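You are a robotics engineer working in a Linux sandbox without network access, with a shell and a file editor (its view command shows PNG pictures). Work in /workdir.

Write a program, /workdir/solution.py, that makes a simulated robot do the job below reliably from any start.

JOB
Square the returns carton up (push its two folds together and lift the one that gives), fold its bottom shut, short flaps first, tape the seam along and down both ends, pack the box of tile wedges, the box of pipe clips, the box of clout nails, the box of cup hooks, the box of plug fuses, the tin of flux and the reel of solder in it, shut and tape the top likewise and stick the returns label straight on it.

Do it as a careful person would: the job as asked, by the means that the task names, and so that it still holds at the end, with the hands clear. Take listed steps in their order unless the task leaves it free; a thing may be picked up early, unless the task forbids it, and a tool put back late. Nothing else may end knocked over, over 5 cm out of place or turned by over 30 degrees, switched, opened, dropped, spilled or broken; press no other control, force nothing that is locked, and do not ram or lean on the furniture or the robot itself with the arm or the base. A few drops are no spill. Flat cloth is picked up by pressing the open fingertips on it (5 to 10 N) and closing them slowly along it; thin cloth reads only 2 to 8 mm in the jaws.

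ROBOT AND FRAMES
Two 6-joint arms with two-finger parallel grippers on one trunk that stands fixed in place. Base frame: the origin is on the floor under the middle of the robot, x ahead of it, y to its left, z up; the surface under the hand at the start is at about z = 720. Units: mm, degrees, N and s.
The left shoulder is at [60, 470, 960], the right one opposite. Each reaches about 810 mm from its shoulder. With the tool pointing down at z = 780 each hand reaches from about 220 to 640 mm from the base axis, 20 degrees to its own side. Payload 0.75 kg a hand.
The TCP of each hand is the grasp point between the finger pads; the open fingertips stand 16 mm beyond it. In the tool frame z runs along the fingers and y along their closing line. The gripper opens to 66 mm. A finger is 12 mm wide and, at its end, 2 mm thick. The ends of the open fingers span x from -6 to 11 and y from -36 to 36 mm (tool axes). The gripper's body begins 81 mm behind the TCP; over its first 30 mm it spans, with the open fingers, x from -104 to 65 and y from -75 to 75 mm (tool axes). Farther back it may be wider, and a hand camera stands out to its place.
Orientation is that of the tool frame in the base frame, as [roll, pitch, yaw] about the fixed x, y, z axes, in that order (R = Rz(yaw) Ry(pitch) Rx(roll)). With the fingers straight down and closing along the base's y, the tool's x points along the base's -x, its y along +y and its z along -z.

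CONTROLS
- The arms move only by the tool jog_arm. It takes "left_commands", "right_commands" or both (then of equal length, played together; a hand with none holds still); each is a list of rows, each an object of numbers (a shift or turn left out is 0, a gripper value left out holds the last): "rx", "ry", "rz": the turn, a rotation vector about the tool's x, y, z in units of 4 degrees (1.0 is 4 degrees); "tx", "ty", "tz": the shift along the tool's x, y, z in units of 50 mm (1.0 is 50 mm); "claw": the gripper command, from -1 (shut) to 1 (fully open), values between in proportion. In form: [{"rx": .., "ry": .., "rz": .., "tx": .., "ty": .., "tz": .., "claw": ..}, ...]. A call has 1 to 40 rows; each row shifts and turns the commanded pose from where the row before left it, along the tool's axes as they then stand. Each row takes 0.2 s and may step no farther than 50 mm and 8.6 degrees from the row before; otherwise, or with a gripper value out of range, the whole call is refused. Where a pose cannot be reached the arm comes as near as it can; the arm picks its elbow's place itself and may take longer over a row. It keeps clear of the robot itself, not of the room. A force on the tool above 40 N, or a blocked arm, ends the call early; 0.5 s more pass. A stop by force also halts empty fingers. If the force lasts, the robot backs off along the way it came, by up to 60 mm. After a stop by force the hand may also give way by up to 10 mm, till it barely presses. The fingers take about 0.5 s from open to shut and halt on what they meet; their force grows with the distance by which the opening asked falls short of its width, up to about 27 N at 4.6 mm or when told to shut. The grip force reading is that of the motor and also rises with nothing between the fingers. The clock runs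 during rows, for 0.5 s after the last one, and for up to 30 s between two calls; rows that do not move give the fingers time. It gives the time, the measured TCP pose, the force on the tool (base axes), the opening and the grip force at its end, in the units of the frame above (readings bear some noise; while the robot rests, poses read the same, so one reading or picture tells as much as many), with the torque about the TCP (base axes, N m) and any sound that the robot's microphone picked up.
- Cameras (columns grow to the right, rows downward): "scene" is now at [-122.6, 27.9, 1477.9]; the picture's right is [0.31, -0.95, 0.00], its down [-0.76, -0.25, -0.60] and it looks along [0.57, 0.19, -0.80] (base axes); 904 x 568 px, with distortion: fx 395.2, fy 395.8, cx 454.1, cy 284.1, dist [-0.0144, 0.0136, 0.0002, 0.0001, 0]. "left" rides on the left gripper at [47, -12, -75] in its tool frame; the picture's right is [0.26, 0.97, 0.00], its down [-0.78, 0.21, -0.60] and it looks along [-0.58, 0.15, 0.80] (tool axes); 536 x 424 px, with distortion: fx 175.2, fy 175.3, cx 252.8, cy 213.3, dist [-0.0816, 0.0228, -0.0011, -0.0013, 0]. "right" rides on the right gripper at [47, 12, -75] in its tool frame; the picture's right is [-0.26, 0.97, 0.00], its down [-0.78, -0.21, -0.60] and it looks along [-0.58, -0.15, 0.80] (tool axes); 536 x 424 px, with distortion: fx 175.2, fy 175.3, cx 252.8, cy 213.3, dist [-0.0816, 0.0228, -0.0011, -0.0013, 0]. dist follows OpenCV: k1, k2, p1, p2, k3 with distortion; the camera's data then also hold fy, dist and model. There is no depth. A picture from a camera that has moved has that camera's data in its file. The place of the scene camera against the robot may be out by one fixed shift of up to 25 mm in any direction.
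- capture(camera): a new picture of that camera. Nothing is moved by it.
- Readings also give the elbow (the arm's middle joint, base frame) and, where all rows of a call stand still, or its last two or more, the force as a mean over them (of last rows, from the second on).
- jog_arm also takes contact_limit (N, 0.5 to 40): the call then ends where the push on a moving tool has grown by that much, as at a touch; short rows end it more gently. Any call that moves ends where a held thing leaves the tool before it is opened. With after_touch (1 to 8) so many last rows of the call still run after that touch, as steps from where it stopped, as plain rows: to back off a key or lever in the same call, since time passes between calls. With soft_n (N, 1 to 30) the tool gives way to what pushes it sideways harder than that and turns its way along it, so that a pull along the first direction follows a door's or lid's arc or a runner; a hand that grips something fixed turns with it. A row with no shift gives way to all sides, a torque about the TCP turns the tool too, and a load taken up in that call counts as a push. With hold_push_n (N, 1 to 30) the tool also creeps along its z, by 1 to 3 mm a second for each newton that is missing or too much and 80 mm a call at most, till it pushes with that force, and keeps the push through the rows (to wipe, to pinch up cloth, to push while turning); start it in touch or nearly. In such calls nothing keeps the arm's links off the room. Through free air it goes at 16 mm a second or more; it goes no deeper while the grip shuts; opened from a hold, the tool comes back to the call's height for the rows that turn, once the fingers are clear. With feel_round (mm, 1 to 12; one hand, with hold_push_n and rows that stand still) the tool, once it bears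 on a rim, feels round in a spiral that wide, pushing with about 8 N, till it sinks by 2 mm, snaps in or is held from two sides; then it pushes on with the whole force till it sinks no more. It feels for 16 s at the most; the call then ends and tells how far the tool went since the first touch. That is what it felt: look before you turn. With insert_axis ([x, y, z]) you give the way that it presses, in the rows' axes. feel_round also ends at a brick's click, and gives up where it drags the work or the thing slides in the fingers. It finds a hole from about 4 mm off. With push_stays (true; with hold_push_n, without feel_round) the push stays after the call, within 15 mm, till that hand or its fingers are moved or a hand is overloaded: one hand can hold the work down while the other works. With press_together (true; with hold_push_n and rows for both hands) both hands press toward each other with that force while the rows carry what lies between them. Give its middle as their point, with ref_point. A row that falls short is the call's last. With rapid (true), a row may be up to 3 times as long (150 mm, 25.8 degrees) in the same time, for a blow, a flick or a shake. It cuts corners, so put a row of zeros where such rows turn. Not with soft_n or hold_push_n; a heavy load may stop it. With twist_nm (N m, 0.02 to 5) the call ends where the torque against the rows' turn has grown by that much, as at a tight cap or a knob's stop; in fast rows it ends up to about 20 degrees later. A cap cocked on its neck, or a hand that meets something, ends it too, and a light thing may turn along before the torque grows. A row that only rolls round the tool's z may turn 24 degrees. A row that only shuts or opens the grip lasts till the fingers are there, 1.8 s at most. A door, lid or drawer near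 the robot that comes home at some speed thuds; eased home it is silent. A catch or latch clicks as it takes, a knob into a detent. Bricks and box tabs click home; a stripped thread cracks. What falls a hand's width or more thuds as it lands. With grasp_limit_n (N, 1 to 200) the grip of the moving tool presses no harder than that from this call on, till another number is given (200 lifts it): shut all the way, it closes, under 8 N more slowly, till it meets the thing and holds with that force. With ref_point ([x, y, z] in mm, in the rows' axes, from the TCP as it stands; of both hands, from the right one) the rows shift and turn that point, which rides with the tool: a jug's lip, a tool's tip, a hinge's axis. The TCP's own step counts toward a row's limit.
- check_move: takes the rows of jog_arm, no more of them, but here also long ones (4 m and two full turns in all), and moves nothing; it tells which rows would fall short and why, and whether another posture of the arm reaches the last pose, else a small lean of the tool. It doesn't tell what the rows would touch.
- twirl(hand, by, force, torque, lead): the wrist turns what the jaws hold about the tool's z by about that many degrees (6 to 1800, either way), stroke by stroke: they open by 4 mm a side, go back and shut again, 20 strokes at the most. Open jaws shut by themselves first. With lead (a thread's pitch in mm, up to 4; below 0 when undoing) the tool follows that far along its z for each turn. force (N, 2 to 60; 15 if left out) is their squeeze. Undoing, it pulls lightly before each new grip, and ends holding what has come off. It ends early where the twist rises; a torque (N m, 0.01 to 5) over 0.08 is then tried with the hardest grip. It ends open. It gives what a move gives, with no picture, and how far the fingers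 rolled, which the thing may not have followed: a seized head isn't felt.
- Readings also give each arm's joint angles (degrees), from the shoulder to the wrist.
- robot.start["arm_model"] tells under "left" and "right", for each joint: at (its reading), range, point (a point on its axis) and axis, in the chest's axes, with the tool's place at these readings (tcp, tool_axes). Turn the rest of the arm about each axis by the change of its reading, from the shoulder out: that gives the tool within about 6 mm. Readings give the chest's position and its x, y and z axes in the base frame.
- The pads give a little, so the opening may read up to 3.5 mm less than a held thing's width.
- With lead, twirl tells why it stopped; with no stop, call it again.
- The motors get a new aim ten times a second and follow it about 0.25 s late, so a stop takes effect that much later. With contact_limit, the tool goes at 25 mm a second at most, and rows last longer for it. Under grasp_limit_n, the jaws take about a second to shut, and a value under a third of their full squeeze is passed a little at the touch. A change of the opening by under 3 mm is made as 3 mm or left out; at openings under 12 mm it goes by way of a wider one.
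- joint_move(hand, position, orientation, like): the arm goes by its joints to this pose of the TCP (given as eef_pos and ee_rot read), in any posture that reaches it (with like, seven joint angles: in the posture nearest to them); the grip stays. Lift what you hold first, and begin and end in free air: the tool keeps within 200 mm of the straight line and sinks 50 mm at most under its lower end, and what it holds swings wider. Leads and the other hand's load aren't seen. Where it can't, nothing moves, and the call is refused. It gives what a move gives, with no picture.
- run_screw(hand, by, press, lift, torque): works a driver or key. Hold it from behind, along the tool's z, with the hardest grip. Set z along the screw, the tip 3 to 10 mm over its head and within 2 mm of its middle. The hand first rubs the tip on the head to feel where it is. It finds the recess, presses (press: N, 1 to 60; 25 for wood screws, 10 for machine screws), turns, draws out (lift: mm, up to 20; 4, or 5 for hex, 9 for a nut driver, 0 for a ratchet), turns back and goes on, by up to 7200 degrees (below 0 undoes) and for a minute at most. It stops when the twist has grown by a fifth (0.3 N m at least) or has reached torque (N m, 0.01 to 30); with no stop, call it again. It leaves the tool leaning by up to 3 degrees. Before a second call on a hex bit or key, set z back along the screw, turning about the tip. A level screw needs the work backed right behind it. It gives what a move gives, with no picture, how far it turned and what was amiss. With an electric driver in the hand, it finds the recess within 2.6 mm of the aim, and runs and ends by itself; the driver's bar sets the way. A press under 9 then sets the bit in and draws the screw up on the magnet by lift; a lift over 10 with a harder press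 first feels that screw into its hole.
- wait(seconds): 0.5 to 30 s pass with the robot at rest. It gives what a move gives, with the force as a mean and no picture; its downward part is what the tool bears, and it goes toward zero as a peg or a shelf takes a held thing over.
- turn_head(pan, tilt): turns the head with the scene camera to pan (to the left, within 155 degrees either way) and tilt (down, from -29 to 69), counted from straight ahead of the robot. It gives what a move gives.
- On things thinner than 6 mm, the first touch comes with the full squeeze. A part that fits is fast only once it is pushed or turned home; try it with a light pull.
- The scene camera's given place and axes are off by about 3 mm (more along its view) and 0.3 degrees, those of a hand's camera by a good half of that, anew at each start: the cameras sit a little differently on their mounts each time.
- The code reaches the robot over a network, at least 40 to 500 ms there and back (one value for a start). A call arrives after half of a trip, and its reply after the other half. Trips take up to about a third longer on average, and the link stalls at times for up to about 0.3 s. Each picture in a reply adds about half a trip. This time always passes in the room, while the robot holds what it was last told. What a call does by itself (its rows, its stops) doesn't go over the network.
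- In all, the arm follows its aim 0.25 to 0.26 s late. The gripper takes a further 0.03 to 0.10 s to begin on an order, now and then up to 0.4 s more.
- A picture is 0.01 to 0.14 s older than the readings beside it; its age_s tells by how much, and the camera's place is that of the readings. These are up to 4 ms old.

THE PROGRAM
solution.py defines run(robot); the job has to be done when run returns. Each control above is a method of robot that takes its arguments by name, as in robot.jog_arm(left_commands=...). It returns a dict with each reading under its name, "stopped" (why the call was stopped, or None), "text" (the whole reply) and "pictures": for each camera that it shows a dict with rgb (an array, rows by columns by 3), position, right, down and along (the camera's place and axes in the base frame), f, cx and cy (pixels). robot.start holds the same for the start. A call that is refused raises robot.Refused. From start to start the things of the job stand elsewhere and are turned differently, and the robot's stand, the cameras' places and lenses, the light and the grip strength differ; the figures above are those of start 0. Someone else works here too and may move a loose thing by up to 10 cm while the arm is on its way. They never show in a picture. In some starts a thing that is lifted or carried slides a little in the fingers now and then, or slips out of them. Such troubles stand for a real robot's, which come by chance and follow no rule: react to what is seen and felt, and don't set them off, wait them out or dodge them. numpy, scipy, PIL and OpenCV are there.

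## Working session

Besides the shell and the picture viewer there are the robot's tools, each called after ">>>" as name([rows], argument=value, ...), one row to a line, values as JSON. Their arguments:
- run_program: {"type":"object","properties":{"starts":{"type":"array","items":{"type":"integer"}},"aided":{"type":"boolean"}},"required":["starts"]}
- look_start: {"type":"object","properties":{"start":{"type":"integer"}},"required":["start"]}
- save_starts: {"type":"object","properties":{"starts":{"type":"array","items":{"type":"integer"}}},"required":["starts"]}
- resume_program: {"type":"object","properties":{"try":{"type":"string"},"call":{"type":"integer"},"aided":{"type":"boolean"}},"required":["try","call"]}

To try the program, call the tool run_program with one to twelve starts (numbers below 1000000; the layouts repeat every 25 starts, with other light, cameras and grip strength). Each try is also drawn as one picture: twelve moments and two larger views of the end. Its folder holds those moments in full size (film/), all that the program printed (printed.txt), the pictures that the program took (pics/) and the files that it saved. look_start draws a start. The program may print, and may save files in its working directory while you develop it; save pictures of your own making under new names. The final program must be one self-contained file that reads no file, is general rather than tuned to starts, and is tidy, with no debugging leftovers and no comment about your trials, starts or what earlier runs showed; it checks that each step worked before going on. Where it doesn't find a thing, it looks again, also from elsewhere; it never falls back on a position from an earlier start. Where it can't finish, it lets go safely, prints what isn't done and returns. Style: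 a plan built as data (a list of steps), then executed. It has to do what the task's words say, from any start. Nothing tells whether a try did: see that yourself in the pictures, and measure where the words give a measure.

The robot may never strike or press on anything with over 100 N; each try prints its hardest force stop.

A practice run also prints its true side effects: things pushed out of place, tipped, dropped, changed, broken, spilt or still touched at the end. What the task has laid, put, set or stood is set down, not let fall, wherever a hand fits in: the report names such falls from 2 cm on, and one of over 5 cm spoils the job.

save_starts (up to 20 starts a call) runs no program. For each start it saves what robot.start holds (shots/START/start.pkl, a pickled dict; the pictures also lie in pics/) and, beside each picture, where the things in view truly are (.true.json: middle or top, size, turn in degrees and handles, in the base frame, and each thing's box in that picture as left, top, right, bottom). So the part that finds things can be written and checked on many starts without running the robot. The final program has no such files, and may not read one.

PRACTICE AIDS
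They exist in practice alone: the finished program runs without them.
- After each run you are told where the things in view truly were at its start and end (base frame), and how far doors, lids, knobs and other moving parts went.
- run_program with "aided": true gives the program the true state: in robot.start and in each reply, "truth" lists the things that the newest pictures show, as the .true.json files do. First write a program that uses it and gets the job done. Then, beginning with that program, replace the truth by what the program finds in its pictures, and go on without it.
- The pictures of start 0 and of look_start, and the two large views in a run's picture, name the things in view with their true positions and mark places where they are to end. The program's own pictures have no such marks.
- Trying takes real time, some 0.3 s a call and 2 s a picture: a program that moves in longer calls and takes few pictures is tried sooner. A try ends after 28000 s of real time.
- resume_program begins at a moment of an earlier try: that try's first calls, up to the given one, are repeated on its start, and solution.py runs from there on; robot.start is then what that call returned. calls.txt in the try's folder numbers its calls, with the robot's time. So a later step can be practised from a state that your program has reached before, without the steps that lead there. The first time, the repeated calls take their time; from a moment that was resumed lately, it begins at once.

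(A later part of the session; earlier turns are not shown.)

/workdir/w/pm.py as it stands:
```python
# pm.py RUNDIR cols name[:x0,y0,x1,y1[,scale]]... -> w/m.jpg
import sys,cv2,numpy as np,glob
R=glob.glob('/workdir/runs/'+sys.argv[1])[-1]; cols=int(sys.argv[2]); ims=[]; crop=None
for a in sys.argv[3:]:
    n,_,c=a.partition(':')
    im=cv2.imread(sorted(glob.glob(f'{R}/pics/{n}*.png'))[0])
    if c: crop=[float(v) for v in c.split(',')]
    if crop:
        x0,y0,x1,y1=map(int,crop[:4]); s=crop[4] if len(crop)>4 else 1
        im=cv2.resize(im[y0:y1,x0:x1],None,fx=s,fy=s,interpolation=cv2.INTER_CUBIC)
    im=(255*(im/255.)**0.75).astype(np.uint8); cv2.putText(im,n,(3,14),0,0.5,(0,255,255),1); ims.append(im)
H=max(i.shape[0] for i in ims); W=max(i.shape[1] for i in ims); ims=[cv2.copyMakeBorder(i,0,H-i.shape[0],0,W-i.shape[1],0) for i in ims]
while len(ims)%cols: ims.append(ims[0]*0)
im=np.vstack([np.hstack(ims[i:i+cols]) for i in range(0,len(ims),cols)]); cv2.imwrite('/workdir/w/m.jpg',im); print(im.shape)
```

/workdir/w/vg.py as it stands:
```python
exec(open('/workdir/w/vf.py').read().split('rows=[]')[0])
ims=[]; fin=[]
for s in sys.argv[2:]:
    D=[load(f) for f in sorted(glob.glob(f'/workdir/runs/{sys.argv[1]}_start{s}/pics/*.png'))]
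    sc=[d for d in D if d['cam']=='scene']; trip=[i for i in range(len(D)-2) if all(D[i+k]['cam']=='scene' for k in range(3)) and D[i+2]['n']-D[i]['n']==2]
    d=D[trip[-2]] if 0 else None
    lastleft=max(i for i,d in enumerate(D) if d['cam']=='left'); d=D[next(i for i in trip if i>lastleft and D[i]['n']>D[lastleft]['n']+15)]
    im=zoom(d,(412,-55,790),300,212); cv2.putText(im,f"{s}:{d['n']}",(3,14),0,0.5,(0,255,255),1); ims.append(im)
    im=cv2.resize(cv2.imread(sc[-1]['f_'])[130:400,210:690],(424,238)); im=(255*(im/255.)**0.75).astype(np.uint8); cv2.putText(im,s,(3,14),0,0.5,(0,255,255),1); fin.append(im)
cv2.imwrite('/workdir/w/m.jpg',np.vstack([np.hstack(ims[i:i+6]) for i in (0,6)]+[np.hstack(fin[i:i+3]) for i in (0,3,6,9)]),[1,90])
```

View /workdir/w/v1.jpg

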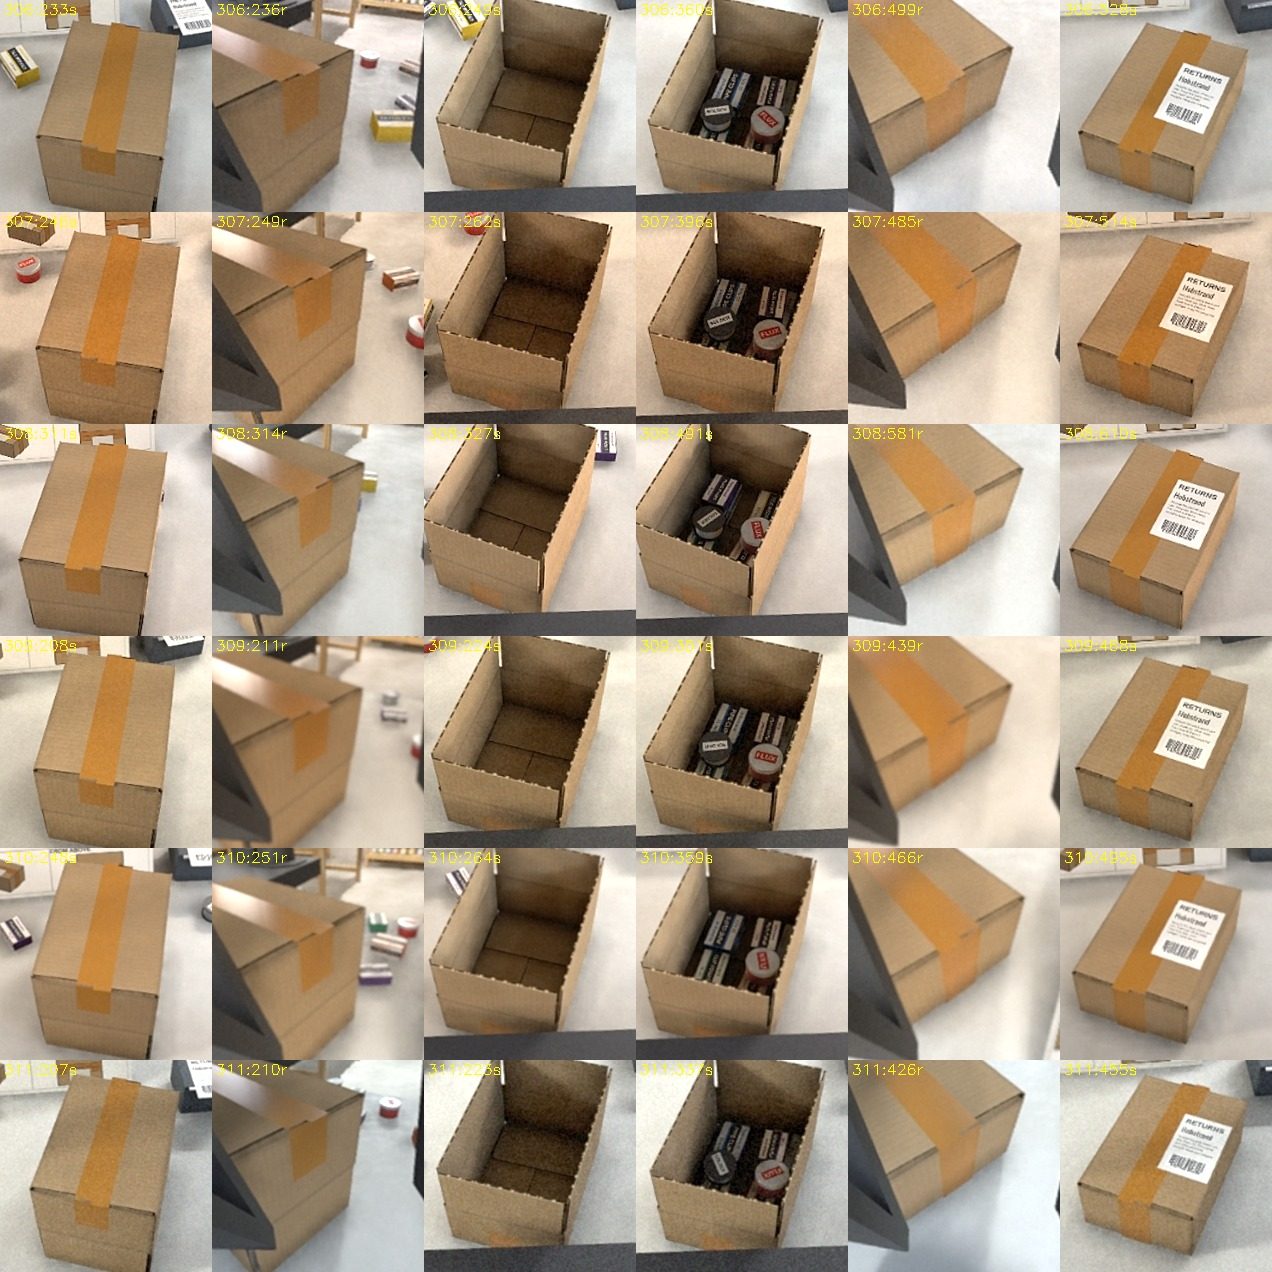

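View /workdir/w/v2.jpg

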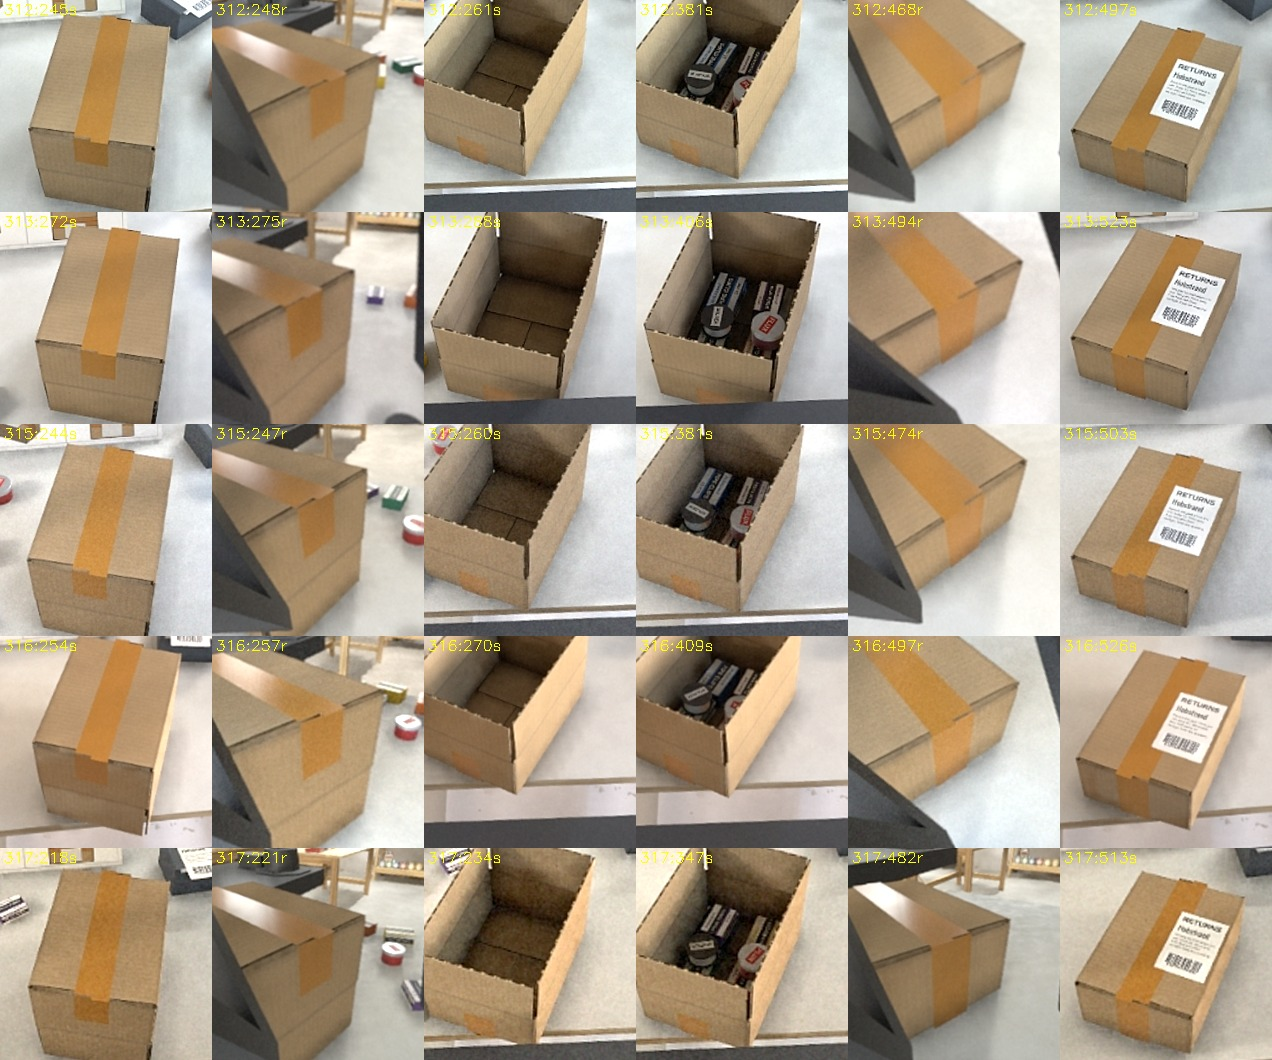

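```bash
cd /workdir; python3 w/vg.py 130 306 307 308 309 310 311 312 313 315 316 317 317; cp w/m.jpg w/v3.jpg; ls runs/130_start305/pics/*.png | xargs -n1 basename | sed -n 58,160p | tr '\n' ' '; cat runs/130_start305/printed.txt; ls runs/130_start305/film
```

```text
239_right.png 241_scene.png 252_scene.png 253_scene.png 258_scene.png 261_left.png 264_right.png 267_left.png 270_left.png 273_left.png 277_left.png 280_left.png 283_left.png 286_right.png 289_right.png 291_scene.png 293_left.png 296_left.png 302_scene.png 305_left.png 308_left.png 312_left.png 314_left.png 318_scene.png 321_left.png 324_left.png 328_left.png 330_scene.png 333_left.png 336_left.png 339_left.png 341_left.png 347_scene.png 350_left.png 353_left.png 357_left.png 359_left.png 370_scene.png 371_scene.png 374_left.png 376_left.png 386_scene.png 387_scene.png 390_left.png 392_left.png 402_scene.png 403_scene.png 406_left.png 408_left.png 418_scene.png 419_scene.png 422_left.png 424_left.png 434_scene.png 435_scene.png 438_left.png 440_left.png 450_scene.png 451_scene.png 454_left.png 456_left.png 466_scene.png 467_scene.png 473_scene.png 481_scene.png 482_scene.png 483_scene.png 496_scene.png 497_scene.png 498_scene.png 499_scene.png pack the box of tile wedges: the box of tile wedges is nowhere to be seen
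pack the box of tile wedges: the grip has missed the box of tile wedges
pack the box of tile wedges: the box of tile wedges is not where it was
pack the box of tile wedges: the grip has missed the box of tile wedges
fold the top shut: a flap does not go down
fold the top shut: the carton does not look as it should
fold the top shut: the carton does not look as it should
fold the top shut: the carton does not look as it should
fold the top shut: the carton does not look as it should
Not done: fold the top shut; tape the top; stick the label on; press the label down; leave the tape gun in its place
00_0s.png
01_109s.png
02_254s.png
03_483s.png
04_639s.png
05_795s.png
06_1022s.png
07_1094s.png
08_1161s.png
09_1213s.png
10_1295s.png
11_1297s.png
```

View /workdir/w/v3.jpg

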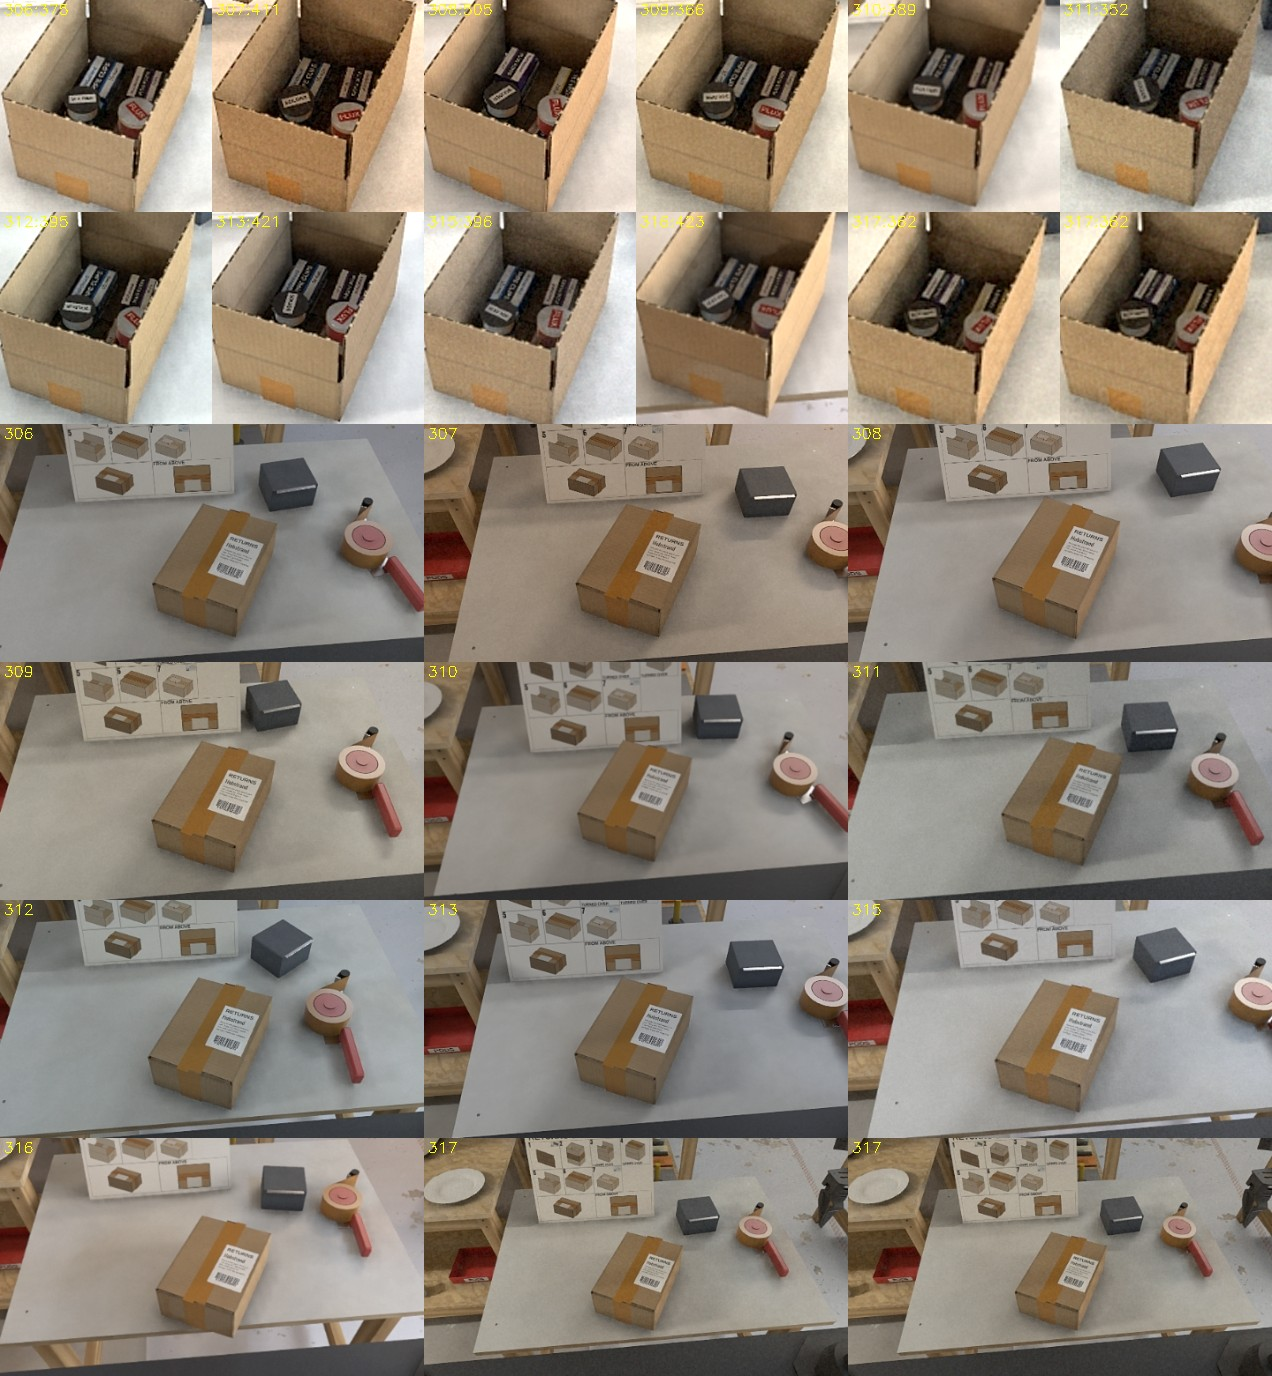

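```bash
cd /workdir; python3 w/pm.py 130_start305 4 241_s:300,140,620,380,1 258_s 291_s 302_s 318_s 330_s 347_s 370_s 402_s:380,200,540,320,2 434_s 467_s 496_s; cp w/m.jpg w/v4.jpg; python3 w/pm.py 130_start305 4 261_l:0,0,536,380,0.6 264_r 293_l 296_l 305_l 308_l 312_l 314_l 339_l 341_l 357_l 359_l
```

```text
(720, 1280, 3)
(684, 1288, 3)
```

View /workdir/w/v4.jpg

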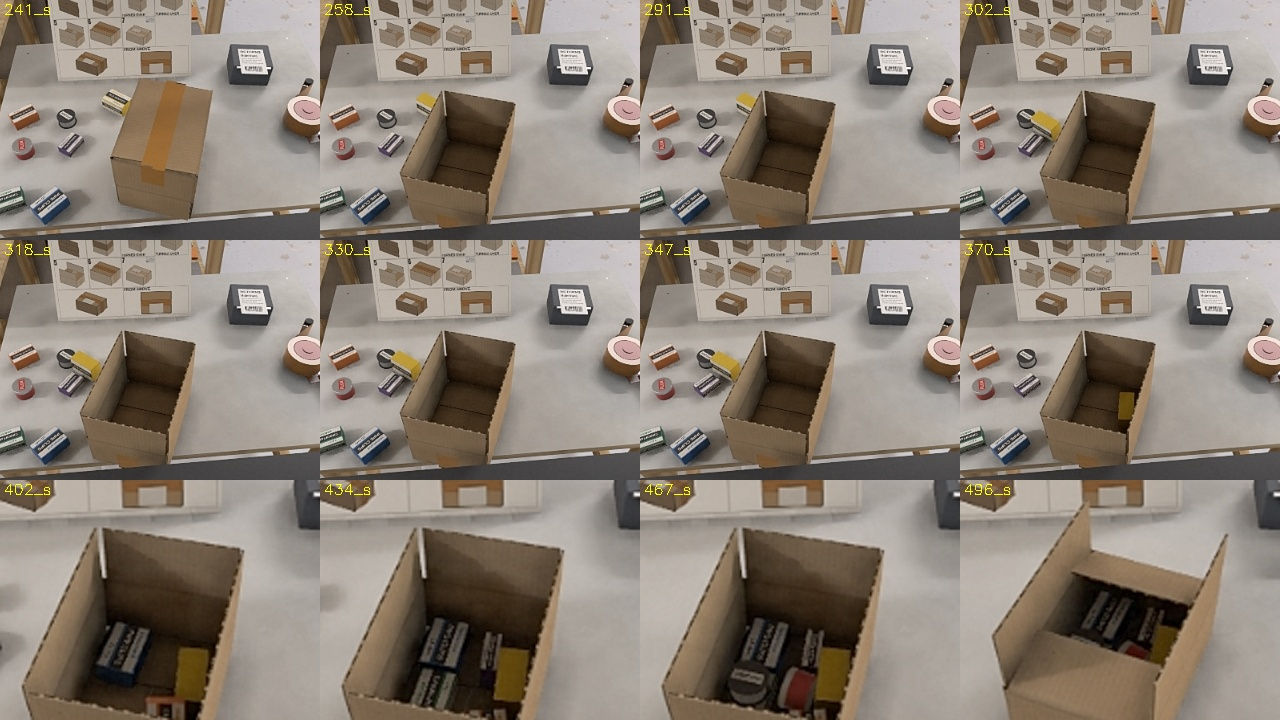

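View /workdir/w/m.jpg

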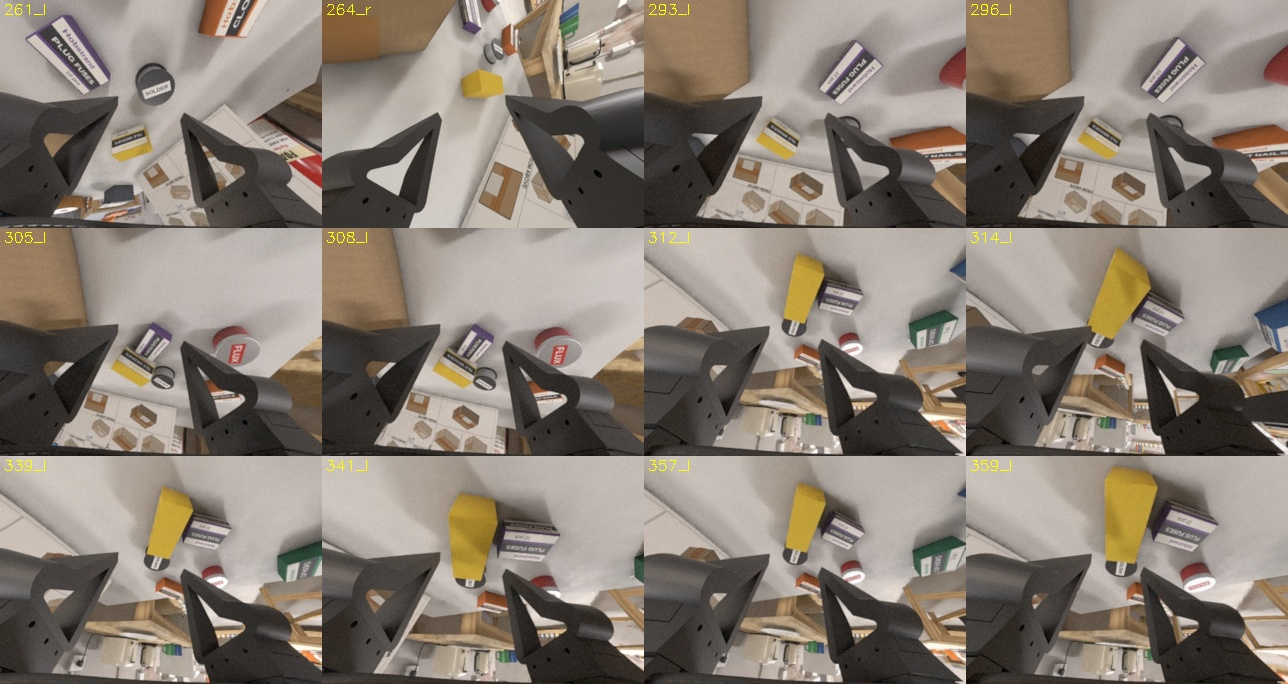

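```bash
cd /workdir; python3 w/pm.py 130_start305 4 241_s:370,195,490,295,2.6 252_s 253_s 258_s; grep -nE "^ *25[2-8]\b" runs/130_start305/calls.txt | cut -c1-160; cmp solution.py runs/130_start317/solution.py && echo same; grep -nE "^\s*#" solution.py | cut -c1-150 | head -40
```

```text
(260, 1248, 3)
252:252 789.1 s jog_arm
253:253 789.3 s capture
254:254 792.8 s jog_arm
255:255 795.1 s capture
256:256 800.9 s jog_arm
257:257 801.0 s capture
258:258 804.6 s jog_arm
same
14:# ---------------------------------------------------------------- geometry
160:# ---------------------------------------------------------------- kinematics
210:# ---------------------------------------------------------------- moving the arms
213:# How far each joint rests from its aim: by its load, by friction and by friction under load; and the doubt in that.
475:# ---------------------------------------------------------------- pictures
561:# ---------------------------------------------------------------- self-calibration
673:# ---------------------------------------------------------------- keeping clear
952:# ---------------------------------------------------------------- the carton
1010:# ---------------------------------------------------------------- what things look like
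1012:# A paint is a hue (log red and log blue over green), and ranges of its strength and of its log brightness,
1013:# all against the colour of the table.
1022:# A shade is the log brightness at which it begins, and how much farther it is beyond doubt.
1065:# Light spots all round a reel tell it from a shadow.
1069:# The gun lies on its side; its axes start on the table under the handle, with x toward the nose.
1074:# The label's axes start under its middle, with x toward the feeder that it stands out from.
1098:# ---------------------------------------------------------------- finding things
1304:# ---------------------------------------------------------------- the things on the table
1351:# A ware lies flat, upside down, on either side or on either end.
1570:# ---------------------------------------------------------------- getting ready
1645:# ---------------------------------------------------------------- handling the wares
2035:# ---------------------------------------------------------------- squaring the carton and standing it up
2317:# ---------------------------------------------------------------- folding flaps
2319:# A crease springs back by two fifths, so a short flap is tucked far in to stay out of the long flaps' way.
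2483:# ---------------------------------------------------------------- moving the carton between both hands
2587:# ---------------------------------------------------------------- taping
2600:# The knots of the tape's way at which the roller meets the far wall, holds the flaps and meets the near wall.
2824:# ---------------------------------------------------------------- the label
2934:# ---------------------------------------------------------------- the plan
```

View /workdir/w/m.jpg

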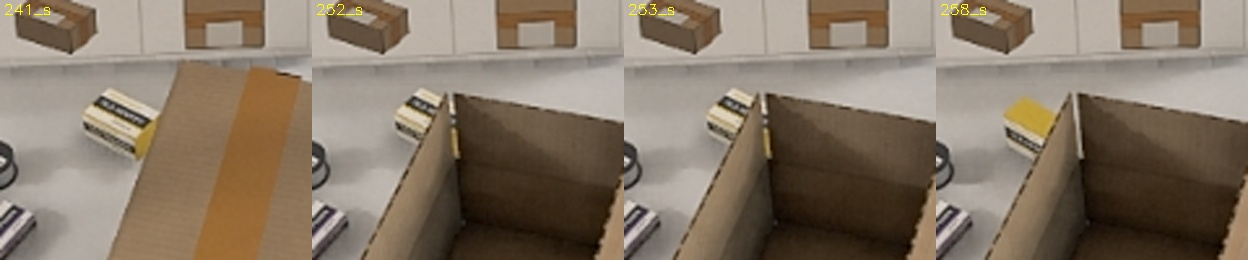

